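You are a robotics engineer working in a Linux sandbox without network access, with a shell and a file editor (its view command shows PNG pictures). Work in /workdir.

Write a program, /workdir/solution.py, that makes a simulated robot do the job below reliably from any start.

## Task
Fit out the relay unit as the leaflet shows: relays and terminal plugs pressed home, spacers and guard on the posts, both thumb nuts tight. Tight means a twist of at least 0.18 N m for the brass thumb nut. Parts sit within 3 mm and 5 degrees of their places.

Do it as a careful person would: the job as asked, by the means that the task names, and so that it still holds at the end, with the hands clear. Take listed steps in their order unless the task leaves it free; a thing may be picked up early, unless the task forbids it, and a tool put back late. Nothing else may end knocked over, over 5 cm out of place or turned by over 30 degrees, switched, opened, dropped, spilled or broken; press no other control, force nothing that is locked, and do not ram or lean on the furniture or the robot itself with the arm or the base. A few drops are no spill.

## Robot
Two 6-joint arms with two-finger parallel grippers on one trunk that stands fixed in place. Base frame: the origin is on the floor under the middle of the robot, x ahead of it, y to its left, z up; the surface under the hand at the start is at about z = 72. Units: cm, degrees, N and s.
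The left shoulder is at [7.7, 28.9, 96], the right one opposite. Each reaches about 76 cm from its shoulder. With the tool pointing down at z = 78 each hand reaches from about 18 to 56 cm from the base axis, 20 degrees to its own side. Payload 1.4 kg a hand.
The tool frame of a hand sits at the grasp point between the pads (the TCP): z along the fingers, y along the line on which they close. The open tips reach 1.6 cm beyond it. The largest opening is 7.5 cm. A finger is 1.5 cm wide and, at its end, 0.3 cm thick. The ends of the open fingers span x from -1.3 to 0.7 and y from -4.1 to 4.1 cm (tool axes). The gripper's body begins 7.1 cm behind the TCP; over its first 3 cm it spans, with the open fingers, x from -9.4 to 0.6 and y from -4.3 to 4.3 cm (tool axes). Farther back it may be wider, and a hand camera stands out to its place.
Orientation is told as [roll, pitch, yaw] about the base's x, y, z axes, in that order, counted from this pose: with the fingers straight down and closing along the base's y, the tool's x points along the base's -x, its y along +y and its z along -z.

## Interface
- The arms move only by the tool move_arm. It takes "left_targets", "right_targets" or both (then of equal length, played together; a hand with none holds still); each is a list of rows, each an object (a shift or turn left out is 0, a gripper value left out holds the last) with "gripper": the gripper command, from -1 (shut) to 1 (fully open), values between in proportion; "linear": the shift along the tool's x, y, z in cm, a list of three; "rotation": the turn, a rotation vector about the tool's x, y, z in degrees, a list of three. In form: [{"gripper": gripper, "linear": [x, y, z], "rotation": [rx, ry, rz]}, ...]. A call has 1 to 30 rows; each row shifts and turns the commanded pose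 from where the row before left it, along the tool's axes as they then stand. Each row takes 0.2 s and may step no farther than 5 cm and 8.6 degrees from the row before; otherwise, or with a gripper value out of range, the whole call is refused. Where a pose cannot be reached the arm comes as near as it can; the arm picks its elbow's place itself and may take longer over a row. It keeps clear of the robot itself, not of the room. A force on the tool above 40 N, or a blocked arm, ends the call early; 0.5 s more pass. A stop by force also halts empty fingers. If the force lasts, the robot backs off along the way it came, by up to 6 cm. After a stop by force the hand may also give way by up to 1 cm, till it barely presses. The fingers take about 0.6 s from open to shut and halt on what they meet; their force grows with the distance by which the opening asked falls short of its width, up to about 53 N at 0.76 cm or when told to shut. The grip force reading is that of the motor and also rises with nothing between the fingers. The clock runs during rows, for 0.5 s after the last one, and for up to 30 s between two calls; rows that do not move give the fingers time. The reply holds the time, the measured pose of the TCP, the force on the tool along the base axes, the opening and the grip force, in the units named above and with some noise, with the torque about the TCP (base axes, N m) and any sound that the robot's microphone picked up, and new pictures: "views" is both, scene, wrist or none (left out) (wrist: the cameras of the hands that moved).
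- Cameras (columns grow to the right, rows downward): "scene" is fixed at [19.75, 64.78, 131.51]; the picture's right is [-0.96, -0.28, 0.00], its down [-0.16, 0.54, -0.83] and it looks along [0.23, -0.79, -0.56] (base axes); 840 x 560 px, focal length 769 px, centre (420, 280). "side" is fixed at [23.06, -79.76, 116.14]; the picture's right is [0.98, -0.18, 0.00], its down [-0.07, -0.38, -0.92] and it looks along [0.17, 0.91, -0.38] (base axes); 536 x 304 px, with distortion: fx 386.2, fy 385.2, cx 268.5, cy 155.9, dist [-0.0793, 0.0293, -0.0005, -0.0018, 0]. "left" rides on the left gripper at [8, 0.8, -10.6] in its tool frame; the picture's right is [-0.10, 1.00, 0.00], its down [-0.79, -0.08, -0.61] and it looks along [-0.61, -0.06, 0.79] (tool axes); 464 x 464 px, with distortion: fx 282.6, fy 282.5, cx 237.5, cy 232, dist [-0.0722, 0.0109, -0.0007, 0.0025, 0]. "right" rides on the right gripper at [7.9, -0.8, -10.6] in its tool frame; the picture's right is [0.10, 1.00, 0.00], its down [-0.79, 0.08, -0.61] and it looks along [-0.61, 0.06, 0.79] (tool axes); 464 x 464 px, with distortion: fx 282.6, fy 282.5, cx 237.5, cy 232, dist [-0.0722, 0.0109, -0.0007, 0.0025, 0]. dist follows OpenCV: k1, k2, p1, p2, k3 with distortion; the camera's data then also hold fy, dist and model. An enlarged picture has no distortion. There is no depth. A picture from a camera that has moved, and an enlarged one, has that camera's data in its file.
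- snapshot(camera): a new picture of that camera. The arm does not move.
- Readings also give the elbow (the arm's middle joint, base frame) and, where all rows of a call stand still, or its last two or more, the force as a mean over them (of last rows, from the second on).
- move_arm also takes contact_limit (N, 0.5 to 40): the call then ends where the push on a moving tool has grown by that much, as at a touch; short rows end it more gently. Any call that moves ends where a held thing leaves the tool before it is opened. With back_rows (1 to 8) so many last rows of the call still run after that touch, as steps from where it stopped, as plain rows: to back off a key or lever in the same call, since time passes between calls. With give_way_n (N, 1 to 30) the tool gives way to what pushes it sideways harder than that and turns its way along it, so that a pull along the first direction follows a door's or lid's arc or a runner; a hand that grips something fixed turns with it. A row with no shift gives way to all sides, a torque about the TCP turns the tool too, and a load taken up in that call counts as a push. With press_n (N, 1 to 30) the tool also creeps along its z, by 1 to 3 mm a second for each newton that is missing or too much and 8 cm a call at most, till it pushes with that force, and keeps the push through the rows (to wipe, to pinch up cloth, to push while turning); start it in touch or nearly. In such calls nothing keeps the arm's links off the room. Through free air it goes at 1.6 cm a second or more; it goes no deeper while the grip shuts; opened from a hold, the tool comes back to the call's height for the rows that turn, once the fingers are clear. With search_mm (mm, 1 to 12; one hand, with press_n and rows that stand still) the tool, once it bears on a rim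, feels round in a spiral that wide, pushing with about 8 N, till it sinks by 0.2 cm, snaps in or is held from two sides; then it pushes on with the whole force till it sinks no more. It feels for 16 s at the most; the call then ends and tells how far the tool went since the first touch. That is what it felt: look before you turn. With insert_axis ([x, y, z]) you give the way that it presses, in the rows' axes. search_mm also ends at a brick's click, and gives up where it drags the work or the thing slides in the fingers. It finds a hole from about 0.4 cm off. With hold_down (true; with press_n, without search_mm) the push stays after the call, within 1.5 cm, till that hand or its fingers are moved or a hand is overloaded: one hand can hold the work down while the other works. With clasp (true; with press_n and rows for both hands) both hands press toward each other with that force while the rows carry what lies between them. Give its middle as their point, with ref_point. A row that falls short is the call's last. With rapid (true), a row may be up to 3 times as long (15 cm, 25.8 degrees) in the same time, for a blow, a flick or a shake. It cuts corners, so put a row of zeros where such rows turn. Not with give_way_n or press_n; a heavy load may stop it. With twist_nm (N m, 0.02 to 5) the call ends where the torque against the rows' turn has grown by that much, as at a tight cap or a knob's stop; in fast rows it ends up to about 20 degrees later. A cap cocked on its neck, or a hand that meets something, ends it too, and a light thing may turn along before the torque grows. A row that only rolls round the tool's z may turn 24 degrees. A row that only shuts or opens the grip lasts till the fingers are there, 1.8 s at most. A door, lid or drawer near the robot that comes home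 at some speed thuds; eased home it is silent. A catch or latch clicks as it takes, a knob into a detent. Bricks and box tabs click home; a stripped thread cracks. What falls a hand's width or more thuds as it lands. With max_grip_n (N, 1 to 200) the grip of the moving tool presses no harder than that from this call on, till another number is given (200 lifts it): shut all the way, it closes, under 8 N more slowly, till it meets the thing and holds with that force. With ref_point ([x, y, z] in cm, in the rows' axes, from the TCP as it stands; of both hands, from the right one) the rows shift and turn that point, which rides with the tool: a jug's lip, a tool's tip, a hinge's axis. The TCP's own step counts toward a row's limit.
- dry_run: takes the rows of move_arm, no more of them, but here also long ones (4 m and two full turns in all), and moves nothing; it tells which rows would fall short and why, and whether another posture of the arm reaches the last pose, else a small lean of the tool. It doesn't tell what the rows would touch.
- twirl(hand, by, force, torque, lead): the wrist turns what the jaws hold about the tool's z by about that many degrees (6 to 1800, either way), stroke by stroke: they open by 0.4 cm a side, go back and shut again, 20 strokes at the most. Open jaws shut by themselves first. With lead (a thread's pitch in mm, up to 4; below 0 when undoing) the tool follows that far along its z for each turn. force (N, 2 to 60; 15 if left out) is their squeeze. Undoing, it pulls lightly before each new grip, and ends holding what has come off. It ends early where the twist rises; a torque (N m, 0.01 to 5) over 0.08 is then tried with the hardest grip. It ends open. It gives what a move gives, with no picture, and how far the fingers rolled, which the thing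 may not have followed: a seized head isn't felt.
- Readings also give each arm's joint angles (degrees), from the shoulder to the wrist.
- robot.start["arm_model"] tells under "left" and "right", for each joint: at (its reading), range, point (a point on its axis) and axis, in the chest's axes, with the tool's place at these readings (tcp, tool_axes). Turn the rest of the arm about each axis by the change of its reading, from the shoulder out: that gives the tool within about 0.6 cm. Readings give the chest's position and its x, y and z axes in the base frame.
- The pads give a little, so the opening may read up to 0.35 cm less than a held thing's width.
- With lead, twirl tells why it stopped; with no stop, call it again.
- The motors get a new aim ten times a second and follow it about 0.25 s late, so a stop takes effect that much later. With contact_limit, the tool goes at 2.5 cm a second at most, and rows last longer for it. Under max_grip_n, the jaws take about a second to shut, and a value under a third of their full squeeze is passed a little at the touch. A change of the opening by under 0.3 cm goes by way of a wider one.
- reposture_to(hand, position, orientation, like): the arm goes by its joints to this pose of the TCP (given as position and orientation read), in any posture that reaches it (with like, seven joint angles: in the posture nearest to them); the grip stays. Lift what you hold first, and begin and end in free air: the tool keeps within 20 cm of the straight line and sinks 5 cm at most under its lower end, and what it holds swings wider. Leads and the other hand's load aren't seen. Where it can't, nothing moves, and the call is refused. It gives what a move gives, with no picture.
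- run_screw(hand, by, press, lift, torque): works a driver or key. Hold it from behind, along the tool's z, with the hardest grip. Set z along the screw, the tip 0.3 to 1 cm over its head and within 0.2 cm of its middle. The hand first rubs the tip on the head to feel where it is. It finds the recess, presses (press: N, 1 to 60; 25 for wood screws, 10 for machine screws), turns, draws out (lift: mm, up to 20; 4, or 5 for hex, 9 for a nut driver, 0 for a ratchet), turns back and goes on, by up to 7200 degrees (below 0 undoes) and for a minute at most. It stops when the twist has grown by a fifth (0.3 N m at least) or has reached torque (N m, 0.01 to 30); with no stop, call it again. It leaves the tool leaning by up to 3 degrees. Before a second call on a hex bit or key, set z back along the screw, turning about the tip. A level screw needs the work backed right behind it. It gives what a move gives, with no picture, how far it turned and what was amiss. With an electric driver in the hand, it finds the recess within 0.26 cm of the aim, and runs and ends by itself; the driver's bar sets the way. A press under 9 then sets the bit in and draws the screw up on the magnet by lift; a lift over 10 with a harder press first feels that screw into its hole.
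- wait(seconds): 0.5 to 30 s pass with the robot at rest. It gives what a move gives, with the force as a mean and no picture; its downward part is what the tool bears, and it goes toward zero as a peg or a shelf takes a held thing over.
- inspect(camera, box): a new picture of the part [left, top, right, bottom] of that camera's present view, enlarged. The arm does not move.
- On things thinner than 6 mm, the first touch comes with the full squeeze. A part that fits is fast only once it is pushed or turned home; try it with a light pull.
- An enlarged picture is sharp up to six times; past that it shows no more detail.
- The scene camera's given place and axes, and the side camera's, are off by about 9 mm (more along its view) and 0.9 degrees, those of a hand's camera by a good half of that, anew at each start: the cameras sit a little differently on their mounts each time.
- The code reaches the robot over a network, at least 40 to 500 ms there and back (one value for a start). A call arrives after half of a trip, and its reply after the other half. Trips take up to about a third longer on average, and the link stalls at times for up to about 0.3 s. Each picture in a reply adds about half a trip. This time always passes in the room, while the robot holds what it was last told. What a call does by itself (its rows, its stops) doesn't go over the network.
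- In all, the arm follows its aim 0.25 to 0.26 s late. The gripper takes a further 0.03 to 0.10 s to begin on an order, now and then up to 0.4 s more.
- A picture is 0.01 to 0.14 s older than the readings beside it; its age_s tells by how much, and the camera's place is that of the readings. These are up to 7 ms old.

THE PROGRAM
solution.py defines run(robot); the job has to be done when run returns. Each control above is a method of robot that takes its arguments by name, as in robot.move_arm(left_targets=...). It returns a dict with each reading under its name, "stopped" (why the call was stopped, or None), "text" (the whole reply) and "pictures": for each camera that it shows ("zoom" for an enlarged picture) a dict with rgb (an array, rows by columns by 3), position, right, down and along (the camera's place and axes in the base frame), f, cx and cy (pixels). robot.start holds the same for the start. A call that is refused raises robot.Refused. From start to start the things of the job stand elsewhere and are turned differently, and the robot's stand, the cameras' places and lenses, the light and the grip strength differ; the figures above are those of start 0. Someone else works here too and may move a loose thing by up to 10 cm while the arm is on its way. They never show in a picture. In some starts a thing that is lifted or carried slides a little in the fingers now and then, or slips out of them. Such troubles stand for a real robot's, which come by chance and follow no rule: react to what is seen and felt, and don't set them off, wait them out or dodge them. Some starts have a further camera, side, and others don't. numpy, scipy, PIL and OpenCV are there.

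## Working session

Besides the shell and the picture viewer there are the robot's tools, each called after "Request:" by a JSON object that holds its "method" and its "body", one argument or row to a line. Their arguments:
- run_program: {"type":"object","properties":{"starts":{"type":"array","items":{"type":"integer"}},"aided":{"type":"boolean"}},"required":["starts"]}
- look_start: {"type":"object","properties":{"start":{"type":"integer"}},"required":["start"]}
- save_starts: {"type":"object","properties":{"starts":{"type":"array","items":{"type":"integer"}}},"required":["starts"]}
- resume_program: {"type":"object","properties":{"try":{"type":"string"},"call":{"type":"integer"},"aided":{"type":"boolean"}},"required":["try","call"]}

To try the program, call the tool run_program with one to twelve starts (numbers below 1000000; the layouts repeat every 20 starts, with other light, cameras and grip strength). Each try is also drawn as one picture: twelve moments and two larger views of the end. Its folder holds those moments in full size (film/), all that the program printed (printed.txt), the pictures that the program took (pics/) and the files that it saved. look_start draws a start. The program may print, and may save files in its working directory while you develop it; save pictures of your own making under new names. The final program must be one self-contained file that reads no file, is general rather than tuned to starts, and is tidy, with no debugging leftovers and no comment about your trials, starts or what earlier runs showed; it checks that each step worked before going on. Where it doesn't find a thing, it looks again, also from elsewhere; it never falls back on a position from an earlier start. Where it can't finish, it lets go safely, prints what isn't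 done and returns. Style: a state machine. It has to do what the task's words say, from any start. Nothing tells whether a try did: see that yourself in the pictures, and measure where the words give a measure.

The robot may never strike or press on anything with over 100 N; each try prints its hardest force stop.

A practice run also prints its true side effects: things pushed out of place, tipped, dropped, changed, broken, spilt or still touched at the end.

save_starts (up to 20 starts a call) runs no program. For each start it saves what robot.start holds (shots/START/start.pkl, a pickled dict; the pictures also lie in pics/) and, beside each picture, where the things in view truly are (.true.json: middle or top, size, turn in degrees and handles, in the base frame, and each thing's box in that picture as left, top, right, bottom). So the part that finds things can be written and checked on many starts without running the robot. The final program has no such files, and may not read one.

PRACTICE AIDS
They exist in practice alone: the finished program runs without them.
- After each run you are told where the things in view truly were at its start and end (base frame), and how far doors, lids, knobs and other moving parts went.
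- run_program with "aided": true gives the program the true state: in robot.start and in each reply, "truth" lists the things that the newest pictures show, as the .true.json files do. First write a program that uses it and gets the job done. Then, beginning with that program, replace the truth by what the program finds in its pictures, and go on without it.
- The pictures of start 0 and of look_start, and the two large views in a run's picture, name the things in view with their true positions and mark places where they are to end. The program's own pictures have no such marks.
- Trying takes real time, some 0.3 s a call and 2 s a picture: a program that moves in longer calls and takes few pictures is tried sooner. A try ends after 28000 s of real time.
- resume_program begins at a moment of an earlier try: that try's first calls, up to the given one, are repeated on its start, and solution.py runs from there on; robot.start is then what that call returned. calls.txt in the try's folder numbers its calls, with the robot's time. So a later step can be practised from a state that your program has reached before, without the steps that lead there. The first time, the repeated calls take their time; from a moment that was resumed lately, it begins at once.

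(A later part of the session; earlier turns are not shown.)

```bash
cd /workdir; cat src/a_geometry.py src/c_vision.py
```

```text
import enum

import cv2
import numpy as np
from scipy.spatial import ConvexHull
from scipy.spatial.transform import Rotation

cv2.setNumThreads(1)

# ------------------------------------------------------------------ geometry
# Lengths are in cm and angles in degrees. A pose is a 4 x 4 matrix; most helpers take stacks of them.

EX, EY, EZ = np.eye(3)
RAD = np.pi / 180
POINTING_DOWN = np.diag([-1.0, 1.0, -1.0])


def norm(v):
    return np.linalg.norm(v, axis=-1)


def unit(v):
    v = np.asarray(v, float)
    return v / np.maximum(norm(v), 1e-12)[..., None]


def rotation(vector):
    vector = np.asarray(vector, float)
    return Rotation.from_rotvec(vector.reshape(-1, 3) * RAD).as_matrix().reshape(vector.shape[:-1] + (3, 3))


def rotation_vector(T):
    R = T[..., :3, :3]
    return Rotation.from_matrix(R.reshape(-1, 3, 3)).as_rotvec().reshape(R.shape[:-1]) / RAD


def pose(R=np.eye(3), p=(0.0, 0.0, 0.0)):
    R, p = np.asarray(R, float), np.asarray(p, float)
    T = np.zeros(np.broadcast_shapes(R.shape[:-2], p.shape[:-1]) + (4, 4))
    T[..., :3, :3], T[..., :3, 3], T[..., 3, 3] = R, p, 1
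    return T


def shift(x=0.0, y=0.0, z=0.0):
    return pose(p=(x, y, z))


def turn(axis, angle):
    return pose(rotation(np.multiply.outer(angle, axis)))


def inverse(T):
    R = np.swapaxes(T[..., :3, :3], -1, -2)
    return pose(R, -(R @ T[..., :3, 3:])[..., 0])


def apply(T, points):
    moved = np.asarray(points) @ np.swapaxes(T[..., :3, :3], -1, -2)
    return moved + (T[..., None, :3, 3] if T.ndim > 2 else T[:3, 3])


def twist(x):
    x = np.asarray(x, float)
    return pose(rotation(x[..., 3:]), x[..., :3])


def untwist(T):
    return np.concatenate([T[..., :3, 3], rotation_vector(T)], -1)


def inverse_twists(T):
    """The matrix that turns small twists in the outer frame into twists in the frame of T."""
    R = T[:3, :3].T
    return np.block([[R, R @ np.cross(T[:3, 3], np.eye(3)) * RAD], [np.zeros((3, 3)), R]])


def gap(A, B):
    """Distance and angle between two poses."""
    x = untwist(inverse(A) @ B)
    return norm(x[..., :3]), norm(x[..., 3:])


def between(A, B, count):
    """Poses along the straight way from A to B, without A."""
    return A @ twist(np.outer(np.arange(1, count + 1) / count, untwist(inverse(A) @ B)))


def angle_between(a, b):
    return np.arccos(np.clip((unit(a) * unit(b)).sum(-1), -1, 1)) / RAD


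def swing(a, b):
    """The smallest rotation that takes direction a to direction b."""
    return rotation(unit(np.cross(a, b)) * angle_between(a, b)[..., None])


def tool_pose(position, yaw=0.0, lean=0.0):
    """A tool that points down, leans toward its camera and is turned about the vertical."""
    return pose(rotation(EZ * yaw) @ rotation(-EY * lean) @ POINTING_DOWN, position)


# -------------------------------------------------------------------- vision

def above(x, level, width):
    return np.clip((x - level) / width, -1, 1)


def below(x, level, width):
    return np.clip((level - x) / width, -1, 1)


def all_of(*tests):
    return np.minimum.reduce(tests)


# Each colour is a test, from -1 to 1, on log(red / green), log(blue / green) and the log brightness,
# all relative to the gripper's grey.
COLOURS = {
    'yellow': lambda r, b, v: all_of(below(b, -0.55, 0.12), below(r + 0.1 * b, 0.22, 0.06), above(r, -0.15, 0.1)),
    'brass': lambda r, b, v: all_of(below(b, -0.48, 0.08), below(r + 0.3 * b, 0.14, 0.06), above(r, -0.1, 0.1)),
    'tarnish': lambda r, b, v: np.maximum(COLOURS['brass'](r, b, v), np.minimum(below(v, 0.3, 0.3), below(b, 0, 0.1)) * 0.5),
    'orange': lambda r, b, v: all_of(above(r + 0.2 * b, 0.25, 0.07), below(b, -0.1, 0.1)),
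    'red': lambda r, b, v: all_of(above(r, 0.28, 0.12), above(b + 0.5 * r, -0.35, 0.1)),
    'green': lambda r, b, v: all_of(below(r, -0.3, 0.12), below(b - 0.36 * r, -0.04, 0.06)),
    'circuit': lambda r, b, v: all_of(below(r, -0.14, 0.08), below(b, 0.0, 0.06)),
    'blue': lambda r, b, v: all_of(above(b + 0.2 * r, 0.215, 0.035), below(r, -0.1, 0.1)),
    'wood': lambda r, b, v: all_of(below(b, -0.14, 0.08), above(b, -0.55, 0.1), above(r, -0.03, 0.06), below(r, 0.3, 0.06)),
    'table': lambda r, b, v: all_of(above(b, 0.1, 0.05), below(r, -0.14, 0.06), below(b + 0.2 * r, 0.215, 0.035)),
    'pale': lambda r, b, v: all_of(below(np.hypot(r, b), 0.2, 0.06), above(v, 0.22, 0.2)),
    'metal': lambda r, b, v: all_of(below(np.hypot(r + 0.03, b - 0.04), 0.19, 0.06), above(v, 0.1, 0.2)),
    'grey': lambda r, b, v: below(np.hypot(r, b), 0.27, 0.1),
    'dark': lambda r, b, v: all_of(below(v, 0.3, 0.25), below(np.hypot(r, b), 0.35, 0.15)),
    'black': lambda r, b, v: all_of(below(v, 0.0, 0.3), below(np.hypot(r, b), 0.35, 0.12)),
}
COLOURLESS = ('pale', 'metal')


def log_colour(rgb):
    return np.log(rgb.astype(np.float32) + 12)


class View:
    """An undistorted picture with its camera's pose and a depth map of what is known to be in the way."""

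    COARSE = 4

    def __init__(self, picture, T, grey):
        self.rgb, self.T, self.grey = picture['rgb'], T, grey
        self.f, self.c = picture['f'], np.array([picture['cx'], picture['cy']]) - 0.5
        self.size = np.array(self.rgb.shape[1::-1])
        self.cover = np.zeros(self.size[::-1] // self.COARSE + 1, np.float32)
        self.masks, self.tone = {}, None

    def project(self, points):
        """Pixels for points in the camera's frame."""
        return points[..., :2] * (self.f / np.maximum(points[..., 2:], 0.1)) + self.c

    def pixels(self, points):
        return self.project(apply(inverse(self.T), points))

    def rays(self, pixels):
        flat = (np.asarray(pixels, float) - self.c) / self.f
        return np.concatenate([flat, np.ones(flat.shape[:-1] + (1,))], -1)

    def at_height(self, pixels, z):
        rays = self.rays(pixels) @ self.T[:3, :3].T
        return self.T[:3, 3] + rays * ((z - self.T[2, 3]) / np.minimum(rays[..., 2], -1e-3))[..., None]

    def obstruct(self, shape, T):
        """Notes that a shape hides what lies behind it."""
        M = inverse(self.T) @ T
        for corners, planes in shape.solids:
            X = apply(M, corners)
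            if X[:, 2].max() < 1:
                continue
            cells = self.project(X) / self.COARSE
            (u0, v0), (u1, v1) = np.clip([cells.min(0) - 2, cells.max(0) + 2], 0, self.cover.shape[::-1]).astype(int)
            if u1 > u0 and v1 > v0:
                rays = self.rays((np.stack(np.meshgrid(np.arange(u0, u1), np.arange(v0, v1)), -1) + 0.5) * self.COARSE)
                normals = planes[:, :3] @ M[:3, :3].T
                slope = rays @ normals.T
                depth = (normals @ M[:3, 3] - planes[:, 3] + 0.06) / np.where(slope == 0, 1e-9, slope)
                enter, leave = np.where(slope < 0, depth, 0.1).max(-1), np.where(slope >= 0, depth, 1e3).min(-1)
                patch = self.cover[v0:v1, u0:u1]
                patch[:] = np.maximum(patch, np.where(enter < leave, 1 / enter, 0))

    def blank(self, corners):
        """Takes the outline of these points out of the picture."""
        X = apply(inverse(self.T), corners)
        if X[:, 2].min() > 1:
            outline = cv2.convexHull(np.round((self.project(X) / self.COARSE - 0.5) * 16).astype(np.int32))
            cv2.fillConvexPoly(self.cover, outline, 1, shift=4)

    def discount_background(self, leaflet):
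        """Takes no grey or white that is seen against the floor or the leaflet for a part."""
        rows, columns = self.mask('pale').shape
        pixels = np.stack(np.meshgrid(np.arange(columns), np.arange(rows)), -1) * 2
        x, y, _ = np.moveaxis(self.at_height(pixels, TABLE_Z), -1, 0)
        pale = (x < TABLE[0]) | (x > TABLE[1]) | (y < TABLE[2]) | (y > TABLE[3])
        M, normal = inverse(leaflet) @ self.T, np.cross(LEAFLET_TOP, EY)
        rays = self.rays(pixels) @ M[:3, :3].T
        _, y, z = np.moveaxis(M[:3, 3] - rays * (M[:3, 3] @ normal / np.minimum(rays @ normal, -1e-3))[..., None], -1, 0)
        pale |= (abs(y) < LEAFLET_WIDTH / 2 + 0.3) & (z > -0.3) & (z < LEAFLET_TOP[2])
        for colour in COLOURLESS:
            self.mask(colour)[pale] = np.minimum(self.mask(colour)[pale], 0)

    def keep_to_table(self):
        """Leaves out what is seen against known things."""
        self.cover[cv2.dilate((self.cover > 0).astype(np.uint8), np.ones((3, 3))) > 0] = 1

    def shows(self, points, border=4):
        """Pixels of points in the camera's frame, and which of them are in the picture and not covered."""
        u = self.project(points)
        inside = np.clip(u, border, self.size - 1 - border)
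        cell = (inside * (1 / self.COARSE)).astype(int)
        free = self.cover[cell[..., 1], cell[..., 0]] * (points[..., 2] - 0.25) < 1
        return inside, free & (inside[..., 0] == u[..., 0]) & (inside[..., 1] == u[..., 1]) & (points[..., 2] > 1)

    def mask(self, colour):
        """A colour's test for every other pixel."""
        if colour not in self.masks:
            small = cv2.resize(self.rgb, None, fx=0.5, fy=0.5, interpolation=cv2.INTER_AREA)
            red, green, blue = np.moveaxis(log_colour(small) - self.grey, -1, 0)
            test = COLOURS[colour](red - green, blue - green, np.maximum(np.maximum(red, green), blue))
            self.masks[colour] = cv2.GaussianBlur(test.astype(np.float32), (0, 0), 0.6).astype(np.float16)
        return self.masks[colour]

    def edges(self, u, across, reach):
        """Edges along short lines through the pixels u: at each half pixel, the contrast of an edge there and its offset."""
        steps = np.arange(-reach - 1.5, reach + 1.51, 0.5)
        grid = u[:, None] + steps[:, None] * across[:, None]
        along = (across[:, ::-1] * (-1.2, 1.2))[:, None]
        if self.tone is None:
            self.tone = np.sqrt(self.rgb.astype(np.float32) + 8) * 16
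        profile = sum(cv2.remap(self.tone, (grid + k * along).astype(np.float32), None, cv2.INTER_LINEAR,
                                borderMode=cv2.BORDER_REPLICATE) for k in (-1, 0, 1))
        slope = norm(profile[:, 4:] + profile[:, 3:-1] - profile[:, 1:-3] - profile[:, :-4]) / 9
        before, here, after = slope[:, :-2], slope[:, 1:-1], slope[:, 2:]
        offsets = steps[3:-3] + 0.5 * np.clip(0.5 * (before - after) / np.minimum(before - 2 * here + after, -1e-6), -1, 1)
        return here * ((here >= before) & (here > after)), offsets


def spread(T, pivot, axes, shifts, turns):
    """Own-frame twists of a pose: one for each shift along and turn about the given axes through the pivot."""
    axes = T[:3, :3].T @ axes
    lever = np.cross(apply(inverse(T), pivot), axes.T).T * RAD
    return np.block([[axes, lever], [np.zeros((3, 3)), axes]]) * np.r_[shifts, turns]


def colour_match(shape, views, poses, count=None):
    """For each pose, how much of the pictures its colours explain, how much it covers, and how much of that tells."""
    spots, normals = shape.spot[:count], shape.spot_normal[:count]
    area = shape.spot_area[:count] * len(shape.spot) / len(spots)
    explained = covered = telling = 0
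    for view in views:
        M = inverse(view.T) @ poses
        X, eye = apply(M, spots), inverse(M)[..., :3, 3]
        u, seen = view.shows(X, 1)
        facing = np.maximum(eye @ normals.T - (spots * normals).sum(1), 0)
        size = area * facing * seen / np.maximum(X[..., 2], 1) ** 3
        u = (u * 0.5).astype(int)
        tests = np.stack([view.mask(colour) for colour in shape.colours])[shape.spot_colour[:count], u[..., 1], u[..., 0]]
        explained, covered = explained + (size * tests).sum(-1), covered + size.sum(-1)
        telling = telling + (size * (tests != 0)).sum(-1)
    return explained, covered, telling


def anneal(shape, views, starts, twists, rounds=6, tries=60, count=250, step=1.0):
    """Moves each start by random mixes of its twists to where the colours match best."""
    random = np.random.default_rng(1)
    starts, twists = np.asarray(starts), np.asarray(twists)
    mean = np.zeros((len(starts), 1, 6))
    scale = np.tile(np.eye(6) * step, (len(starts), 1, 1))
    worth = 0.004 * colour_match(shape, views, starts, count)[1].mean()
    for _ in range(rounds):
        z = mean + random.normal(size=(len(starts), tries, 6)) @ scale
        z[:, :1] = mean
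        poses = starts[:, None] @ twist(z @ np.swapaxes(twists, 1, 2))
        merit = np.array([colour_match(shape, views, row, count)[0] for row in poses]) - worth * (z * z).sum(-1)
        order = np.argsort(-merit, axis=1)
        elite = np.take_along_axis(z, order[:, :max(6, tries // 7), None], 1) - mean
        variance = np.swapaxes(elite, 1, 2) @ elite / elite.shape[1]
        mean = mean + elite.mean(1, keepdims=True)
        scale = np.swapaxes(np.linalg.cholesky(0.6 * variance + 0.25 * np.swapaxes(scale, 1, 2) @ scale), 1, 2)
    best = np.arange(len(starts)), order[:, 0]
    return poses[best], merit[best]


class Outline:
    """The points on the edges of a shape at T that the pictures show."""

    def __init__(self, shape, views, T):
        self.views, rows = [], []
        for view in views:
            M = inverse(view.T) @ T
            eye = inverse(M)[:3, 3]
            a, b = (shape.edge_normals * unit(eye - shape.edge)).sum(-1)
            sharp = (np.maximum(a, b) > 0.12) & ((np.minimum(a, b) > 0.06) | (np.minimum(a, b) < 0))
            X = apply(M, shape.edge)
            u, seen = view.shows(X)
            k = np.flatnonzero(seen & np.where(shape.blended, a * b < 0, sharp))
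            k = k[~shape.hides(shape.edge[k], eye)]
            if len(k) > 5:
                across = unit(view.project(X[k] + 0.01 * shape.tangent[k] @ M[:3, :3].T) - u[k])[:, ::-1] * (-1, 1)
                normals = np.c_[across * view.f, -((u[k] - view.c) * across).sum(1)] / X[k, 2:] @ view.T[:3, :3].T
                self.views.append((view, u[k], across))
                rows.append((shape.edge[k], shape.edge_weight[k], normals, view.T[:3, 2] / X[k, 2:], view.T[:3, 3] + 0 * X[k]))
        if rows:
            self.points, self.share, self.normals, self.depths, self.eyes = map(np.concatenate, zip(*rows))
            self.weight = self.share * 4 / max(1, self.share.sum() / 40)

    def edges(self, reach):
        return map(np.concatenate, zip(*(view.edges(u, across, reach) for view, u, across in self.views)))

    def misses(self, T, offsets=0.0):
        """By how many pixels each point, with the shape at T, misses an edge at that offset, and the slopes of that."""
        normals = self.normals - self.depths * np.reshape(offsets, (-1, 1))
        own = normals @ T[:3, :3]
        return ((apply(T, self.points) - self.eyes) * normals).sum(1), np.c_[own, np.cross(self.points, own) * RAD]


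def edge_strength(contrast):
    return np.clip((contrast - 2.5) / 10, 0, 1)


class Fit:
    """A pose that lays a shape's edges on those in the pictures, near a prior pose with the given twists."""

    def __init__(self, shape, views, start, prior, twists, reaches=(7, 4, 3, 2.5)):
        self.T, self.support, self.seen, self.information = start, 0.0, 0, np.zeros((6, 6))
        whiten = np.linalg.inv(twists)
        for reach in reaches:
            outline = Outline(shape, views, self.T)
            if not outline.views:
                break
            contrast, offsets = outline.edges(reach)
            merit = np.minimum(contrast, 14 + 0.15 * contrast) * np.exp(-(offsets / reach) ** 2)
            best = np.arange(len(merit)), merit.argmax(1)
            strength = edge_strength(contrast[best])
            for k in range(4):
                miss, J = outline.misses(self.T, offsets[best])
                weight = outline.weight * strength / (1 + (miss * (3 + k) / reach) ** 2) ** 2
                self.information = J.T @ (J * weight[:, None])
                pull = J.T @ (weight * miss) + whiten.T @ whiten @ untwist(inverse(prior) @ self.T)
                self.T = self.T @ twist(-np.linalg.solve(self.information + whiten.T @ whiten, pull))
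            self.seen = outline.share.sum()
            self.support = (outline.share * strength * (abs(miss) < 1.2)).sum() / self.seen
        self.surprise = norm(whiten @ untwist(inverse(prior) @ self.T))
        self.explained, self.covered, telling = colour_match(shape, views, self.T) if shape.spots else (0.0, 0.0, 0.0)
        self.match = (self.explained + 0.05 * self.covered) / (telling + 0.1 * self.covered + 1e-9)

    def plausible(self, support, match):
        """Edges that fit very well count even where the colours tell little, as in glare."""
        return self.support > support + 0.3 * (self.match < match)


def edge_search(shape, views, prior, twists, count=2):
    """Lets many poses round a prior slide onto the nearest edges. Returns the best ones, with their merits."""
    outline = Outline(shape, views, prior)
    if not outline.views:
        return []
    J = outline.misses(prior)[1] @ twists
    reach = int(np.clip(3 * np.percentile(norm(J), 80), 8, 60))
    strength = edge_strength(next(outline.edges(reach))).astype(np.float32)
    products, rows = (J[:, :, None] * J[:, None]).reshape(-1, 36), np.arange(len(J))
    z = np.random.default_rng(0).normal(size=(160, 6)) * np.linspace(0, 2, 160)[:, None]
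    for blur in (5, 4, 3, 2, 1.5, 1.2, 1, 1):
        steps = np.arange(-3 * blur, 3 * blur + 0.1, 0.5)[None]
        near, pull = (cv2.filter2D(strength, -1, np.exp(-0.5 * (steps / blur) ** 2) * factor, borderType=cv2.BORDER_CONSTANT)
                      for factor in (1, steps))
        cells = rows, np.clip(2 * (z @ J.T + reach) + 0.5, 0, 4 * reach).astype(int)
        hit = np.minimum(near[cells], 1)
        weight = outline.weight * hit / blur ** 2
        step = (weight * pull[cells] / (near[cells] + 1e-3)) @ J - z
        z = z + np.linalg.solve((weight @ products).reshape(-1, 6, 6) + np.eye(6), step[..., None])[..., 0]
    merits, found = hit @ outline.share / outline.share.sum() - 0.004 * (z * z).sum(1), []
    for _ in range(count):
        best = merits.argmax()
        found.append((merits[best], prior @ twist(twists @ z[best])))
        merits[((z - z[best]) @ J.T).std(1) < 1.5] = -1
    return found


def refit(shape, views, prior, twists, rounds=6, tries=80):
    """The best fit near a prior pose, after a search by edges and that many rounds of a search by colour."""
    found = sorted(((merit, variant, T) for variant in shape.variants for merit, T in edge_search(variant, views, prior, twists)),
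                   key=lambda found: -found[0])[:3]
    fits = [Fit(variant, views, T, prior, twists, (4, 3, 2.5)) for _, variant, T in found]
    shape = found[0][1] if found else shape
    fits.append(Fit(shape, views, anneal(shape, views, [prior], [twists], rounds, tries, 400)[0][0] if rounds else prior, prior, twists))
    scale = max(max(fit.covered for fit in fits), 1e-9)
    return max(fits, key=lambda fit: fit.support + 0.5 * fit.explained / scale - 0.004 * fit.surprise ** 2)
```

```bash
cd /workdir; cat src/e_arm.py src/f_space.py src/g1_bench.py
```

```text
# ---------------------------------------------------------------------- arms

class Setback(Exception):
    """A step did not work out; the job goes on from a fresh look at the part, or from a survey of the table."""

    def __init__(self, what, survey=False):
        super().__init__(what)
        self.survey = survey


class Arm:
    """One arm with its gripper and camera. Poses are true poses in the work frame."""

    FRICTION = np.array([0.12, 0.3, 0.08, 0.08, 0.15, 0.12])
    SOFTNESS = np.array([0.716, 0.716, 0.716, 5.73, 5.73, 5.73])
    OPEN = 7.5

    def __init__(self, robot, side):
        self.robot, self.side, self.sign = robot, side, 1 if side == 'left' else -1
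        self.kinematics = Kinematics(robot.start, side)
        self.note(robot.start)
        self.goal, self.lead = self.q, np.zeros(6)
        picture = robot.start['pictures'][side]
        axes = Rotation.from_matrix(np.array([picture['right'], picture['down'], picture['along']]).T)
        mount = inverse(self.kinematics.tool(self.q)) @ pose(axes.as_matrix(), picture['position'])
        self.calibration = Calibration(self.kinematics, mount)
        self.lens = View(picture, np.eye(4), None)
        self.grey = np.median(log_colour(picture['rgb'][400:460, 150:310]), axis=(0, 1))

    def note(self, reply):
        self.reply = reply
        R = Rotation.from_euler('xyz', reply[self.side + '_orientation'], degrees=True).as_matrix()
        self.q = self.kinematics.joints(pose(R @ POINTING_DOWN, reply[self.side + '_position']))
        self.width, self.force, self.torque = (reply[self.side + name] for name in ('_gripper_width', '_ft_force', '_torque'))

    @property
    def tool(self):
        return self.calibration.tool(self.q)

    def outward(self, points):
        """The level way from the shoulder to these points."""
        return (self.calibration.in_base(points) - self.kinematics.base)[..., :2]

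    def bearing(self, point):
        x, y = self.outward(point)
        return np.arctan2(y, x) / RAD

    def reach(self, T):
        """Degrees to spare on the joint that is nearest to its limit at these poses."""
        return self.kinematics.room(self.calibration.joints(T) - (0, 0, 12, 0, 0, 0))

    def send(self, rows, **options):
        self.heard = ''
        for first in range(0, len(rows), 30):
            self.note(self.robot.move_arm(**{self.side + '_targets': rows[first:first + 30]}, **options))
            self.heard += ' '.join(line for line in self.reply['text'].splitlines() if line.startswith('heard'))
            if self.reply['stopped'] or 'out of reach' in self.reply['text']:
                self.goal, self.lead = self.q, np.zeros(6)
                return False
        return True

    def follow(self, path, opening=None, trust=0.5, **options):
        """Goes through joint readings, a row each, aiming ahead of every joint by its friction.

        That share of the miss which is trusted to last is made up for in the next move.
        """
        aim, rows = self.kinematics.tool(self.goal + self.lead), []
        for q in np.r_[self.joint_way(self.goal, path[0], 4, 8)[:-1], path]:
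            step, self.goal = q - self.goal, q
            self.lead = self.lead + np.minimum(1, abs(step) / 0.15) * (np.sign(step) * self.FRICTION - self.lead)
            move = untwist(inverse(aim) @ self.kinematics.tool(q + self.lead))
            aim = aim @ twist(move)
            rows.append({'linear': move[:3].tolist(), 'rotation': move[3:].tolist()})
        if opening is not None:
            rows[0]['gripper'] = self.grip_command(opening)
        arrived = self.send(rows, **options)
        self.goal = self.goal + trust * (self.q - self.goal)
        return arrived

    def joint_way(self, start, end, pace=2.6, swing=7.0):
        """Joint readings, a row apart, straight through joint space."""
        poses = self.kinematics.tool(np.linspace(start, end, 21))
        distance, angle = gap(poses[:-1], poses[1:])
        count = int(20 * max(distance.max() / pace, angle.max() / swing)) + 1
        return np.linspace(start, end, count + 1)[1:]

    def move(self, T, pace=1.0, **options):
        """Goes straight to a pose, easing into it."""
        start = self.calibration.tool(self.goal)
        distance, angle = gap(start, T)
        count = int(max(distance / pace, angle / 5)) + 3
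        share = np.interp(np.arange(1, count + 1), (0, count - 2, count - 1, count), (0, count - 2, count - 1.45, count - 1.25))
        path = start @ twist(np.outer(share / share[-1], untwist(inverse(start) @ T)))
        return self.follow(self.calibration.joints(path), **options)

    def press(self, T, point, forces):
        """Aims each joint so far beyond a pose that the tool, held there, pushes at a point with these forces in turn."""
        q, kinematics = self.calibration.joints(T), self.kinematics
        aims = [np.clip(q + self.SOFTNESS * kinematics.torques(q, point, force), kinematics.low + 0.7, kinematics.high - 0.7)
                for force in forces]
        return self.follow(np.concatenate([self.joint_way(a, b, 0.4) for a, b in zip([self.goal] + aims, aims)]), trust=0)

    def relax(self):
        """Takes the aim back to where the hand is, so that it presses on nothing."""
        self.follow(self.joint_way(self.goal, self.q, 0.7), trust=0)

    def grip_command(self, opening):
        return float(np.clip(2 * opening / self.OPEN - 1, -1, 1))

    def grip(self, opening, **options):
        self.send([{'gripper': self.grip_command(opening)}], **options)

    def look(self, point=None, radius=None):
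        """A picture of the camera's whole view, or of the ball with this radius round a point."""
        camera, size = self.calibration.camera(self.q), self.lens.size
        box = [0, 0, *size]
        if point is not None:
            X = apply(inverse(camera), point)
            half = int(np.clip(self.lens.f * radius * norm(X) / max(X[2], 1) ** 2, size.min() / 12, size.min() / 2))
            u = self.lens.project(X) - self.lens.c
            u = self.lens.c + u / (1 + 0.065 * (u @ u) / self.lens.f ** 2)
            u = np.clip(u, half, size - half).astype(int)
            box = [*(u - half), *(u + half)]
        picture = self.robot.inspect(camera=self.side, box=[int(edge) for edge in box])['pictures']['zoom']
        view = View(picture, camera, self.grey)
        view.obstruct(finger_shape(self.width), self.tool)
        return view

    def find_mount(self, views):
        """Measures the camera's place on the hand from the outline of the open fingers."""
        mean = np.minimum([view.rgb for view in views], 2 * np.exp(self.grey)).mean(0).astype(np.uint8)
        view = View({'rgb': mean, 'f': views[0].f, 'cx': views[0].c[0] + 0.5, 'cy': views[0].c[1] + 0.5},
                    self.calibration.mount, self.grey)
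        fingers = finger_shape(self.width)
        fingers.solids = []
        twists = spread(np.eye(4), view.T[:3, 3], view.T[:3, :3], (0.4, 0.4, 0.8), [0.5] * 3)
        starts = twist(np.random.default_rng(0).normal(size=(24, 6)) @ twists.T)
        fit = max((Fit(fingers, [view], start, np.eye(4), twists, (20, 12, 7, 4, 3)) for start in starts),
                  key=lambda fit: fit.support)
        if fit.support > 0.7:
            self.calibration.fix_mount(inverse(fit.T) @ view.T)
        return fit.support > 0.7


# ---------------------------------------------------------------- free space

def hand_balls():
    """Balls that fill the hand, as centres in the tool frame, radii, and the side each moves to as it opens."""
    levels = np.array([1.55, 1.15, 0.7, 0.2, -0.4, -1.1, -2.0, -3.0, -4.1, -5.2, -6.5])
    backs = np.interp(-levels, (-1.6, 3.5, 4.6, 5.2), (-0.55, -5.3, -7.0, -9.5))
    outers = np.interp(-levels, (-1.6, 1.1, 4.5, 5.3), (0.27, 0.76, 2.15, 2.4))
    balls = []
    for z, back, outer in zip(levels, backs, outers):
        spacing = np.interp(-z, (-1.6, 1.0, 5.0), (0.4, 0.6, 1.3))
        for x in np.linspace(back, 0.58, int((0.58 - back) / spacing) + 2):
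            for y in np.linspace(0, outer, int(outer / spacing + 1.4)) if z < 0.5 else (outer - 0.05,):
                balls += [(x, side * y, z, np.interp(-z, (-1.0, 2.0, 5.0), (0.03, 0.15, 0.45)), side) for side in (-1, 1)]
    balls += [(x, y, -7.3, 1.0, 0) for x in np.linspace(-9, 0, 6) for y in np.linspace(-4, 4, 6)]
    balls += [(x, y, -12.4, 1.6 if x > 7 else 0.8, 0) for x in (2, 4, 6, 8.2) for y in (-1.2, 1.2)]
    balls += [(x, y, z, 1.0, 0) for x, y, _ in circle(-4.4, 0, 0, 3, 8) for z in (-11, -15)]
    balls = np.array(balls)
    return balls[:, :3], balls[:, 3], balls[:, 4]


HAND_CENTRES, HAND_RADII, HAND_SIDES = hand_balls()


def hand_points(opening):
    return HAND_CENTRES + np.outer(HAND_SIDES, EY) * opening / 2


def box_corners(x0, x1, y0, y1, z0, z1):
    return np.r_[rectangle(x0, x1, y0, y1, z0), rectangle(x0, x1, y0, y1, z1)]


class Space:
    """Distances to whatever stands on the table, and to the leaflet."""

    CELL = 0.15
    LOW = np.array([-27.0, -39.0, TABLE_Z])
    SIZE = np.array([320, 480, 84])

    def __init__(self, solids, leaflet):
        self.from_work = inverse(leaflet)
        levels = np.zeros(self.SIZE[:2], np.uint8)
        for corners in sorted(solids, key=lambda corners: corners[:, 2].max()):
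            cells = (corners - self.LOW) / self.CELL
            outline = cv2.convexHull(np.round(cells[:, 1::-1] * 16).astype(np.int32))
            cv2.fillConvexPoly(levels, outline, round(max(cells[:, 2].max(), 0)), shift=4)
        self.heights = levels * self.CELL + TABLE_Z
        self.squares = np.full(np.roll(self.SIZE, 1), 255, np.uint8)
        done = 0
        for top in np.unique(levels):
            flat = cv2.distanceTransform((levels < top).astype(np.uint8), cv2.DIST_L2, 5)
            flat = np.minimum(np.maximum(flat - 0.3, 0) ** 2, 255).astype(np.uint8)
            for z in range(done, min(int(top) + 16, self.SIZE[2])):
                cv2.min(self.squares[z], cv2.add(flat, max(z - int(top), 0) ** 2), self.squares[z])
            done = int(top) + 1

    def cells(self, points):
        return np.moveaxis(np.clip((points - self.LOW) / self.CELL + 0.5, 0, self.SIZE - 1).astype(int), -1, 0)

    def ground(self, points):
        x, y, _ = self.cells(points)
        return self.heights[x, y]

    def floor_room(self, points):
        """The level distance to the nearest thing that stands higher than the board."""
        x, y, _ = self.cells(points)
        return cv2.distanceTransform((self.heights < BOARD_Z + 0.25).astype(np.uint8), cv2.DIST_L2, 5)[x, y] * self.CELL

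    def from_leaflet(self, points):
        x, y, z = np.moveaxis(apply(self.from_work, points), -1, 0)
        run, _, rise = unit(LEAFLET_TOP)
        return np.maximum(np.maximum(run * z - rise * x, abs(y) - LEAFLET_WIDTH / 2), z - LEAFLET_TOP[2]) - 0.4

    def distance(self, points):
        """The distance to the nearest thing; inside one, the depth under its top, as a negative number."""
        x, y, z = self.cells(points)
        squares = self.squares[z, x, y]
        outside = np.where(squares == 255, 9, np.sqrt(squares.astype(np.float32)) * self.CELL)
        return np.minimum(np.where(squares == 0, np.minimum(points[..., 2] - self.heights[x, y], 0), outside),
                          self.from_leaflet(points))

    def clearance(self, arm, tools, opening, every=1):
        """The least gap between the hand and anything else, for each tool pose."""
        balls = hand_points(opening)[::every]
        read, joints, axes = arm.kinematics.chain(arm.calibration.joints(tools))
        x, y, z = np.moveaxis(apply(read, balls), -1, 0)
        trunk = np.maximum(x - np.interp(z, (88, 92), (17.2, 15.9)), abs(y) - 42)
        motor = apply(arm.calibration.frame(arm.calibration.x), joints[..., 4, :] + 7 * axes[..., 4, :])
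        return np.minimum((np.minimum(self.distance(apply(tools, balls)), trunk) - HAND_RADII[::every]).min(-1),
                          self.from_leaflet(motor) - 3.5)


# ----------------------------------------------------------------- the bench

class Bench:
    """The arms and what is known of the things on the table."""

    POSTS = [circle(POST_X, y, POST_Z, 0.25, 8) for y in POST_YS]
    PEGS = [box_corners(0.7, 1.3, y - 0.3, y + 0.3, BOARD_Z, 1.5) for y in (11.45, 16.45)]
    GUARD_RESTS = [box_corners(-14.8, -7.8, y - 0.45, y + 0.45, BOARD_Z, 0.15) for y in (-13.5, -20.5)]

    def __init__(self, robot):
        self.robot = robot
        self.arms = [Arm(robot, 'right'), Arm(robot, 'left')]
        self.kinds = list_kinds()
        self.fixture, self.unit, self.panel = unit_shape(board=True), unit_shape(), leaflet_shape()
        self.place, self.leaflet = np.eye(4), shift(7, -3, TABLE_Z)
        self.parts = []
        self.active, self.ready = None, False

    def space(self, without=None):
        solids = [box_corners(*BOARD, TABLE_Z, BOARD_Z)] + self.PEGS + self.GUARD_RESTS
        solids += [apply(self.place, corners) for corners in [corners for corners, _ in self.unit.solids] + self.POSTS]
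        return Space(solids + [part.outline(0.5 * part.rough) for part in self.parts if part is not without], self.leaflet)

    def obstruct(self, view, without=None, unit_too=True):
        """Marks in a picture what the known things hide."""
        view.obstruct(self.panel, self.leaflet)
        if unit_too:
            view.obstruct(self.unit, self.place)
        for part in self.parts:
            if part is not without:
                view.obstruct(part.kind.shape, part.T)
        return view

    def mount(self, part, seat):
        """Notes that a part is fitted; one that has no play counts to the unit's shape from now on."""
        part.seat, part.T = seat, self.place @ seat
        if part.kind.snug:
            self.unit = Shape().include(self.unit, np.eye(4)).include(part.kind.shape, seat, 0.5).finish()

    def move_unit(self, place):
        """Notes that the unit has slid on the board, with all that is fitted to it."""
        self.place = pose(p=place[:3, 3] * (1, 1, 0)) @ turn(EZ, rotation_vector(place)[2])
        for part in self.parts:
            if part.seat is not None:
                part.T = self.place @ part.seat

    # -- moving about

    def park(self, arm):
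        rest = arm.kinematics.joints(tool_pose((27, 43 * arm.sign, 100), -arm.sign * 5))
        if abs(arm.q - rest).max() > 3:
            self.travel(arm, arm.calibration.tool(rest), arm.OPEN)
        if self.active is arm:
            self.active = None

    def back_off(self):
        """Loosens the working hand's grip and lifts it straight up."""
        arm = self.active
        if arm:
            arm.relax()
            arm.grip(arm.width + 0.9)
            poses = pose(p=np.outer(np.arange(0, 8, 0.5), EZ)) @ arm.tool
            merit = np.minimum(self.space().clearance(arm, poses, arm.OPEN), 2.5) + np.minimum(arm.reach(poses), 0)
            arm.move(poses[merit.argmax()])

    def use(self, arm):
        """Only one arm is over the table at a time."""
        if self.active not in (arm, None):
            self.park(self.active)
        self.active = arm

    def travel(self, arm, goal, opening=None, load=None, space=None):
        """Takes the tool to a pose in free air, over everything on the way. A load is given as points in the tool frame."""
        space = space or self.space()
        start, end = arm.goal, arm.calibration.joints(goal)
        best = None
        for stretch, lift in [(stretch, lift) for stretch in (0, 12, 24) for lift in (0, 3, 6, 10, 15, 22)]:
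            detour = np.array([0, lift - stretch / 3, -stretch, lift + stretch * 2 / 3, 0, 0])
            raised = [np.clip(q + detour, arm.kinematics.low + 2, arm.kinematics.high - 2) for q in (start, end)]
            stops = [start] + raised * int(detour.any()) + [end]
            path = np.concatenate([arm.joint_way(a, b, 1.0) for a, b in zip(stops, stops[1:])])
            tools = arm.calibration.tool(path)
            room = space.clearance(arm, tools, max(arm.width, opening or 0))
            if load is not None:
                room = np.minimum(room, space.distance(apply(tools, load)).min(-1))
            away = np.minimum(*(norm(tools[:, :3, 3] - T[:3, 3]) for T in (arm.tool, goal)))
            margin = (room - np.minimum(0.1 + 0.25 * away, 2.0)).min()
            if best is None or margin > best[0] + 0.05:
                best = margin, stops
            if margin > 0:
                break
        path = np.concatenate([arm.joint_way(a, b) for a, b in zip(best[1], best[1][1:])])
        path = np.r_[path[:-1], np.linspace(np.r_[[start], path][-2], end, 4)[1:]]
        if not arm.follow(path, opening, 0.8):
            raise Setback('the %s arm was held up on its way' % arm.side)

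    def viewpoint(self, arm, point, distance, yaw=None, lean=0.0, space=None):
        """A reachable tool pose that has the point in the clear part of the picture, and how far it is off the wish."""
        space = space or self.space()
        bearing = arm.bearing(point)
        wished = bearing / 2 if yaw is None else yaw
        yaws, leans, far = (a.ravel() for a in np.meshgrid(bearing + np.arange(-105, 106, 15.0), np.arange(-20, 46, 5.0),
                                                           distance * np.array([1, 0.85, 1.2])))
        tools = pose(rotation(np.outer(yaws, EZ)) @ rotation(np.outer(leans, -EY)) @ POINTING_DOWN)
        sight = apply(arm.calibration.mount, np.outer(far, unit((0, -0.27, 1))))
        tools[:, :3, 3] = point - (tools[:, :3, :3] @ sight[..., None])[..., 0]
        cost = abs((yaws - wished + 180) % 360 - 180) / 30 + abs(leans - lean) / 10 + abs(far / distance - 1) * 6
        order = np.argsort(cost)
        order = order[arm.reach(tools[order]) > 4][:150]
        if len(order):
            order = order[space.clearance(arm, tools[order], arm.OPEN, 3) > 1.8]
        return (tools[order[0]], cost[order[0]]) if len(order) else (None, np.inf)

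    # -- finding the unit

    def sight_unit(self, arm, view, start=None):
        """Fits the unit in a picture and improves the arm's calibration with it."""
        twists = arm.calibration.doubt(arm.q)
        if start is None:
            fit = refit(self.fixture, [view], np.eye(4), twists)
        else:
            fit = Fit(self.fixture, [view], start, np.eye(4), twists, (12, 8, 5, 3, 2.5))
        if fit.support < 0.45 or fit.match < 0.4 or fit.seen < 60:
            return None
        view.T = inverse(fit.T) @ view.T
        arm.calibration.add(arm.q, view.T, fit.information)
        return fit

    def search_unit(self, arm, view):
        """Finds the unit in a picture without knowing where it stands."""
        grid = pose(p=[(x, y, 0) for x in np.arange(-15, 16, 1.5) for y in np.arange(-18, 19, 1.5)])
        starts = grid[np.argsort(-colour_match(self.fixture, [view], grid, 500)[0])[:4]]
        twists = [spread(T, view.T[:3, 3], np.eye(3), (1.5, 1.5, 1.0), (2.5, 2.5, 3)) for T in starts]
        poses, merits = anneal(self.fixture, [view], starts, twists, 9, 90, 600)
        return self.sight_unit(arm, view, poses[merits.argmax()])

    def calibrate(self, arm):
        """Looks at the unit from above and from close by. Returns the pictures from above."""
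        self.use(arm)
        for x, y, z, yaw in ((39, 10, 95, -15), (34, 0, 98, -20), (42, 20, 92, -45), (34, 20, 98, 0)):
            arm.follow(arm.joint_way(arm.goal, arm.kinematics.joints(tool_pose((x, y * arm.sign, z), yaw * arm.sign))), arm.OPEN)
            view = arm.look()
            if self.search_unit(arm, view):
                break
        else:
            raise Setback('the unit is not seen')
        views = [view]
        for x, y, distance, yaw, lean in ((-11, 6, 32, -20, -5), (-9, 17, 32, 0, -5), (3, 15, 30, -10, 5), (0, 0, 22, -60, 10),
                                          (0, 0, 19, 0, 30), (0, 0, 22, 30, 20)):
            tool, _ = self.viewpoint(arm, np.array([x, y * arm.sign, 0.0]), distance, yaw * arm.sign, lean)
            if tool is not None:
                self.travel(arm, tool)
                views.append(arm.look())
                self.sight_unit(arm, views[-1])
        if not arm.find_mount(views):
            raise Setback('the fingers are not seen')
        return views

    def find_unit(self, views):
        """Checks that the unit stands where it did, and looks for it all over the board where it does not."""
        def fit_at(T):
            fits = [refit(self.unit, [view], T, np.diag([0.5, 0.5, 0.2, 0.4, 0.4, 3]))
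                    for view in views if view.shows(apply(inverse(view.T), T[:3, 3]), 60)[1]]
            return max(fits, key=lambda fit: fit.support, default=None)

        fit = fit_at(self.place)
        if fit is None or fit.support < 0.5:
            grid = pose(p=[(x, y, 0) for x in np.arange(-14, 8, 1.5) for y in np.arange(-14, 15, 1.5)])
            grid = np.concatenate([grid @ turn(EZ, yaw) for yaw in range(-60, 61, 10)])
            fit = fit_at(grid[colour_match(self.unit, views, grid, 150)[0].argmax()])
        say('  find unit', fit and (untwist(fit.T), fit.support))
        if fit and fit.support > 0.5 and (np.array(gap(fit.T, self.place)) > (0.8, 2)).any():
            self.move_unit(fit.T)

    def find_leaflet(self, views):
        grid = pose(p=[(x, y, TABLE_Z) for x in np.arange(7, 15, 0.7) for y in np.arange(-12, 6, 0.7)])
        grid = np.concatenate([grid @ turn(EZ, yaw) for yaw in (-3, -1, 1, 3)])
        explained, covered, _ = colour_match(self.panel, views, grid)
        start = grid[(explained / (covered + 0.1 * covered.mean())).argmax()]
        fit = Fit(self.panel, views, start, start, np.diag([0.6, 0.6, 0.02, 0.1, 0.3, 2.5]), (9, 6, 4, 3))
        if fit.support > 0.4:
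            self.leaflet = fit.T
        say('leaflet', untwist(fit.T), 'sup %.2f match %.2f' % (fit.support, fit.match))
        return fit.support > 0.4
```

```bash
cd /workdir; cat src/h_plan.py; cat dev/build.py dev/hook.py dev/main.py dev/smoke.sh /tmp/ed1.py
```

```text
# ------------------------------------------------------------------ planning

class Planner:
    """Chooses the arm and the grasp for a part, and the put-downs that turn it till it can be fitted."""

    GAP, NARROW_GAP = 0.9, 0.55
    LIFT = 3.0
    PUT_DOWN = 4.0

    def __init__(self, bench, part, seats, aside=False):
        self.bench, self.part, self.kind, self.aside = bench, part, part.kind, aside
        self.space = bench.space(part)
        self.seats = np.concatenate([seat @ self.kind.symmetries for seat in seats])
        self.stations = self.values = None
        self.gap = self.GAP

    def cost(self, arm, poses, grasps, widths, least=0.1, gap=GAP, seating=False):
        """How awkward it is to hold the part at each pose with each grasp, the fingers open by a gap and that clear."""
        lift = self.kind.entry + 1.5 if seating else self.LIFT
        down = -np.einsum('pj,gj->pg', poses[:, 2, :3], grasps[:, :3, 2])
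        level = abs(np.einsum('pj,gj->pg', poses[:, 2, :3], grasps[:, :3, 1]))
        p, g = np.nonzero((down > 0.45) & (level < 0.7))
        tools = poses[p] @ grasps[g]
        room = np.minimum(arm.reach(tools), arm.reach(shift(z=lift) @ tools))
        room[arm.calibration.in_base(tools[:, :3, 3])[:, 1] * arm.sign < -17] = 0
        p, g, tools, room = (a[room > 2.5] for a in (p, g, tools, room))
        clear = np.zeros(len(p))
        for width in np.unique(widths[g].round(1)):
            same = np.flatnonzero(widths[g].round(1) == width)
            for batch in np.array_split(same, len(same) // 500 + 1):
                clear[batch] = np.minimum(*(self.space.clearance(arm, tools[batch], width + wider) for wider in (0, gap)))
        lean = np.arcsin(tools[:, 2, 0]) / RAD
        sight = apply(tools, np.linspace(PINCH, arm.calibration.mount[:3, 3], 14)[4:])
        blind = np.maximum(1 - self.space.distance(sight).min(-1), 0)
        cramped = 0.05 / (np.maximum(clear, 0.1) ** 2 + 0.01) + 25 * np.maximum(0.1 - clear, 0)
        costs = np.full(down.shape, np.inf)
        costs[p, g] = np.where(clear < least, np.inf, 8 / room + cramped + 3 * level[p, g] ** 2
                               + (((lean + 18) / 20) ** 2 + (np.maximum(abs(lean) - 32, 0) / 7) ** 2 + 2 * blind
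                                  if seating else ((lean + 10) / 40) ** 2 + blind))
        return costs

    def spots(self):
        """The clearest places on the board within each arm's easy reach."""
        x0, x1, y0, y1 = BOARD
        grid = np.array([(x, y, BOARD_Z) for x in np.arange(x0 + 3, x1 - 3, 1.0) for y in np.arange(y0 + 3, y1 - 3, 1.0)])
        free = np.minimum(self.space.floor_room(grid), 8)
        reaches = [abs(norm(arm.outward(grid)) - 40) for arm in self.bench.arms]
        merits = [free - 0.15 * reach for reach in reaches + [np.maximum(*reaches)]]
        return np.unique([grid[np.where(free > 2.5, merit, merit - 20).argmax()] for merit in merits], axis=0)

    def explore(self):
        """Finds, for every way to put the part down, the cost of fitting it from there."""
        kind, arms = self.kind, self.bench.arms
        self.stations = np.concatenate([pose(p=spot) @ kind.lying(30) for spot in self.spots()])
        self.holding = np.hstack([self.cost(arm, self.stations, kind.grasps, kind.widths) for arm in arms])
        self.values = np.full(len(self.stations), np.inf)
        for _ in range(3):
            self.values = (self.holding + self.onward()).min(1) + self.PUT_DOWN

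    def onward(self):
        """For each arm's grasps, the cost of the rest of the way."""
        if self.values is None:
            return self.direct + np.tile(self.kind.grasp_costs, 2)
        return np.minimum(self.direct, (self.holding + self.values[:, None]).min(0)) + np.tile(self.kind.grasp_costs, 2)

    def first_grasp(self):
        """The arm, the grasp and its width to pick the part up with; None where there is no way."""
        kind, arms = self.kind, self.bench.arms
        self.direct = np.hstack([self.cost(arm, self.seats, kind.grasps, kind.widths, seating=True).min(0) for arm in arms])
        for least, self.gap in ((0.1, self.GAP), (0.0, self.NARROW_GAP), (-0.25, self.NARROW_GAP))[:1 + self.part.troubles]:
            here = np.hstack([self.cost(arm, self.part.T[None], kind.grasps, kind.widths, least, self.gap)[0] for arm in arms])
            if np.isfinite(here.min()):
                break
        if self.aside or (here + self.onward()).min() >= here.min() + self.direct.min() + self.PUT_DOWN + 2:
            self.explore()
        total = here + (self.holding.min(0) + np.tile(kind.grasp_costs, 2) if self.aside else self.onward())
        total += np.random.default_rng(self.part.troubles).random(len(total)) * min(self.part.troubles, 3)
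        side, g = divmod(total.argmin(), len(kind.grasps))
        self.total = total.min()
        return (arms[side], kind.grasps[g], kind.widths[g]) if np.isfinite(self.total) else None

    def parking_costs(self, arm, grasp, width):
        if self.values is None:
            self.explore()
        return self.cost(arm, self.stations, grasp[None], np.array([width]), 0.0)[:, 0] + np.minimum(self.values, 100)

    def parking(self, arm, grasp, width):
        """The best way to put the part down in this grasp; failing any, it goes down as it is held."""
        costs = self.parking_costs(arm, grasp, width)
        if np.isfinite(costs.min()):
            return self.stations[costs.argmin()]
        held = pose(arm.tool[:3, :3] @ grasp[:3, :3].T)
        poses = pose(p=self.spots() - apply(held, self.kind.hull)[:, 2].min() * EZ) @ held
        return poses[arm.reach(poses @ grasp).argmax()]

    def destination(self, arm, grasp, width):
        """Where to take the part in this grasp. For a seat, also the symmetry by which the part will lie turned on it."""
        costs = self.cost(arm, self.seats, grasp[None], np.array([width]), -0.02, seating=True)[:, 0]
        if self.aside or np.isinf(costs.min()) or (costs.min() > self.direct.min() + 2 * self.PUT_DOWN
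                                                   and costs.min() > self.parking_costs(arm, grasp, width).min()):
            return self.parking(arm, grasp, width), None
        seat, symmetry = divmod(costs.argmin(), len(self.kind.symmetries))
        return self.seats[seat * len(self.kind.symmetries)], self.kind.symmetries[symmetry]
import glob,sys,os,re
os.chdir('/workdir')
src=''.join(open(f).read() for f in sorted(glob.glob('src/*.py')))
open('dev/core.py','w').write(src)
if 'final' in sys.argv:
    open('solution.py','w').write(re.sub(r'(?m)^ *say\(.*\n','',src))
elif len(sys.argv)>1:
    open('solution.py','w').write(src+''.join('\n\n'+open(f).read() for f in sys.argv[1:]))
import pickle,time,zlib
np.set_printoptions(precision=2,suppress=True,linewidth=220,formatter={'float':lambda x:f'{x:.2f}'})
LOG=open('log.pkl','ab');TXT=open('out.txt','a')
def say(*a): print(*a,file=TXT,flush=True)
def keep(**k): pickle.dump(k,LOG);LOG.flush()
_look=Arm.look;NPIC=[0]
def look(self,point=None,radius=None):
    v=_look(self,point,radius);v.n=NPIC[0];NPIC[0]+=1
    keep(kind='pic',n=v.n,side=self.side,png=cv2.imencode('.png',v.rgb)[1],f=v.f,c=v.c,T=v.T,grey=v.grey,q=self.q,tool=self.tool,width=self.width,point=point,truth=self.reply.get('truth'))
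    return v
Arm.look=look
_sight=Bench.sight_unit
def sight(self,arm,view,start=None):
    T0=view.T;t=time.process_time();f=_sight(self,arm,view,start)
    if f is None: say('pic',view.n,'UNIT NOT SEEN')
    else:
        say('pic',view.n,arm.side,'unit',untwist(f.T),'sup %.2f match %.2f seen %d surprise %.1f'%(f.support,f.match,f.seen,f.surprise),'cpu %.2f'%(time.process_time()-t))
        keep(kind='unit',n=view.n,side=arm.side,q=arm.q,camera=view.T,information=f.information)
    return f
Bench.sight_unit=sight
_mount=Arm.find_mount
def mount_(self,views):
    m=self.calibration.mount;ok=_mount(self,views);say('mount',ok,untwist(inverse(m)@self.calibration.mount),'x',self.calibration.x[:18]);keep(kind='mount',side=self.side,nominal=m,mount=self.calibration.mount);return ok
Arm.find_mount=mount_

def scene(b,arm,point,r=3.5,cam='scene'):
    p=SCENE[cam];T=pose(np.array([p['right'],p['down'],p['along']]).T,p['position'])
    X=apply(inverse(T),arm.calibration.in_base(point));u=X[:2]/X[2]*p['f']+(p['cx'],p['cy']);h=r/X[2]*p['f']+18
    z=b.robot.inspect(camera=cam,box=[int(u[0]-h),int(u[1]-h),int(u[0]+h),int(u[1]+h)])['pictures']['zoom']
    keep(kind='scene',n=NPIC[0],png=cv2.imencode('.png',z['rgb'])[1]);say('scene pic',NPIC[0]);NPIC[0]+=1
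import re,os
SCENE={}
def st(arm):
    t=' '.join(l for l in arm.reply['text'].split('\n') if not l.startswith(('left_','right_','chest','clock','truth')))
    t=re.sub(r"(left|right) joints allow[^]]*\]",'',t)
    return f"F {np.array(arm.reply[arm.side+'_ft_force'])} M {np.array(arm.reply[arm.side+'_torque'])} w {arm.width} "+t[:420]
class Counted:
    def __init__(s,robot,n=0): s.r=robot;s.n=n;s.start=robot.start;s.Refused=robot.Refused
    def __getattr__(s,k):
        if k.startswith('__') or k=='r': raise AttributeError(k)
        f=getattr(s.r,k)
        def g(**a):
            s.n+=1;return f(**a)
        return g
    def __getstate__(s): return {'n':s.n}
class Pk(pickle.Pickler):
    def reducer_override(s,o):
        if isinstance(o,type) and o.__name__ in globals() and globals()[o.__name__] is o and o.__module__!='builtins' and not o.__module__.startswith('scipy'): return (eval,('__import__("builtins").SOL[%r]'%o.__name__,))
        return NotImplemented
import builtins;builtins.SOL=globals()
def checkpoint(robot,state,tag):
    with open(f'cp{robot.n}.pkl','wb') as f: Pk(f).dump((robot,state,SCENE,NPIC[0]))
    say('checkpoint',robot.n,tag)
def restore(robot,path):
    c,state,sc,n=pickle.load(open(path,'rb'));c.__init__(robot,c.n);SCENE.update(sc);NPIC[0]=n;return c,state
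def begin(robot):
    keep(kind='start',start={k:v for k,v in robot.start.items() if k!='pictures'})
    SCENE.update({k:{a:x for a,x in p.items() if a!='rgb'} for k,p in robot.start['pictures'].items()});return Counted(robot)

_send=Arm.send
def send_(self,rows,**o):
    g,l=self.goal,self.lead;ok=_send(self,rows,**o);r=self.reply
    keep(kind='move',side=self.side,rows=rows,options=o,goal=g,lead=l,q=self.q,F=r[self.side+'_ft_force'],M=r[self.side+'_torque'],ok=ok,width=self.width,heard=self.heard,clock=r['clock'],ff=r[self.side+'_finger_force'])
    return ok
Arm.send=send_
Space.__getstate__=lambda s:{'z':zlib.compress(pickle.dumps(s.__dict__),1)}
Space.__setstate__=lambda s,d:s.__dict__.update(pickle.loads(zlib.decompress(d['z'])))
T_BEGIN=time.time();WALL,MAXSET=6000,4
def mark(job,state):
    if state.name in('CHOOSE','SURVEY','INSERT','SCREW','RECOVER') and not os.environ.get('NOCP'): checkpoint(job.bench.robot,(job,state.name),state.name)
    if time.time()-T_BEGIN>WALL or job.setbacks>MAXSET: raise SystemExit('dev limit')
def run(robot):
    import traceback
    try: Job(begin(robot)).run()
    except SystemExit: say('DEV LIMIT')
    except Exception: say(traceback.format_exc());raise
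    say('cpu %.0f wall %.0f'%(time.process_time(),time.time()-T_BEGIN))
# loads solution.py and runs it up to the first robot call
mkdir -p /tmp/smoke && cd /tmp/smoke && rm -f * && python3 - <<'P'
import runpy,pickle,ast,builtins
src=open('/workdir/solution.py').read()
g=runpy.run_path('/workdir/solution.py')
tree=ast.parse(src);defined=set(dir(builtins))
for n in ast.walk(tree):
    if isinstance(n,ast.Name) and not isinstance(n.ctx,ast.Load): defined.add(n.id)
    if isinstance(n,(ast.FunctionDef,ast.ClassDef)): defined.add(n.name)
    if isinstance(n,ast.arg): defined.add(n.arg)
    if isinstance(n,ast.alias): defined.add((n.asname or n.name).split('.')[0])
    if isinstance(n,ast.ExceptHandler) and n.name: defined.add(n.name)
print('undefined',{n.id for n in ast.walk(tree) if isinstance(n,ast.Name) and n.id not in defined})
attrs={n.attr for n in ast.walk(tree) if isinstance(n,ast.Attribute) and not isinstance(n.ctx,ast.Load)}|defined
print('unknown attrs',{n.attr for n in ast.walk(tree) if isinstance(n,ast.Attribute) and isinstance(n.value,ast.Name) and n.value.id in('self','arm','bench','part','kind','view','hold','fit','shape') and n.attr not in attrs})
class Stop(BaseException): pass
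class R:
    start=pickle.load(open('/workdir/shots/1/start.pkl','rb'))
    class Refused(Exception): pass
    def move_arm(s,**k): raise Stop
try: g['run'](R())
except Stop: print('reached first move')
P
import re
def sub(f,a,b,n=1):
    s=open('/workdir/src/'+f).read()
    assert s.count(a)>=1,(f,a)
    assert n!=1 or s.count(a)==1,(f,a,s.count(a))
    open('/workdir/src/'+f,'w').write(s.replace(a,b))
def cut(f,a,b,new):
    s=open('/workdir/src/'+f).read()
    i=s.index(a);j=s.index(b,i) if b else len(s)
    open('/workdir/src/'+f,'w').write(s[:i]+new+s[j:])
```

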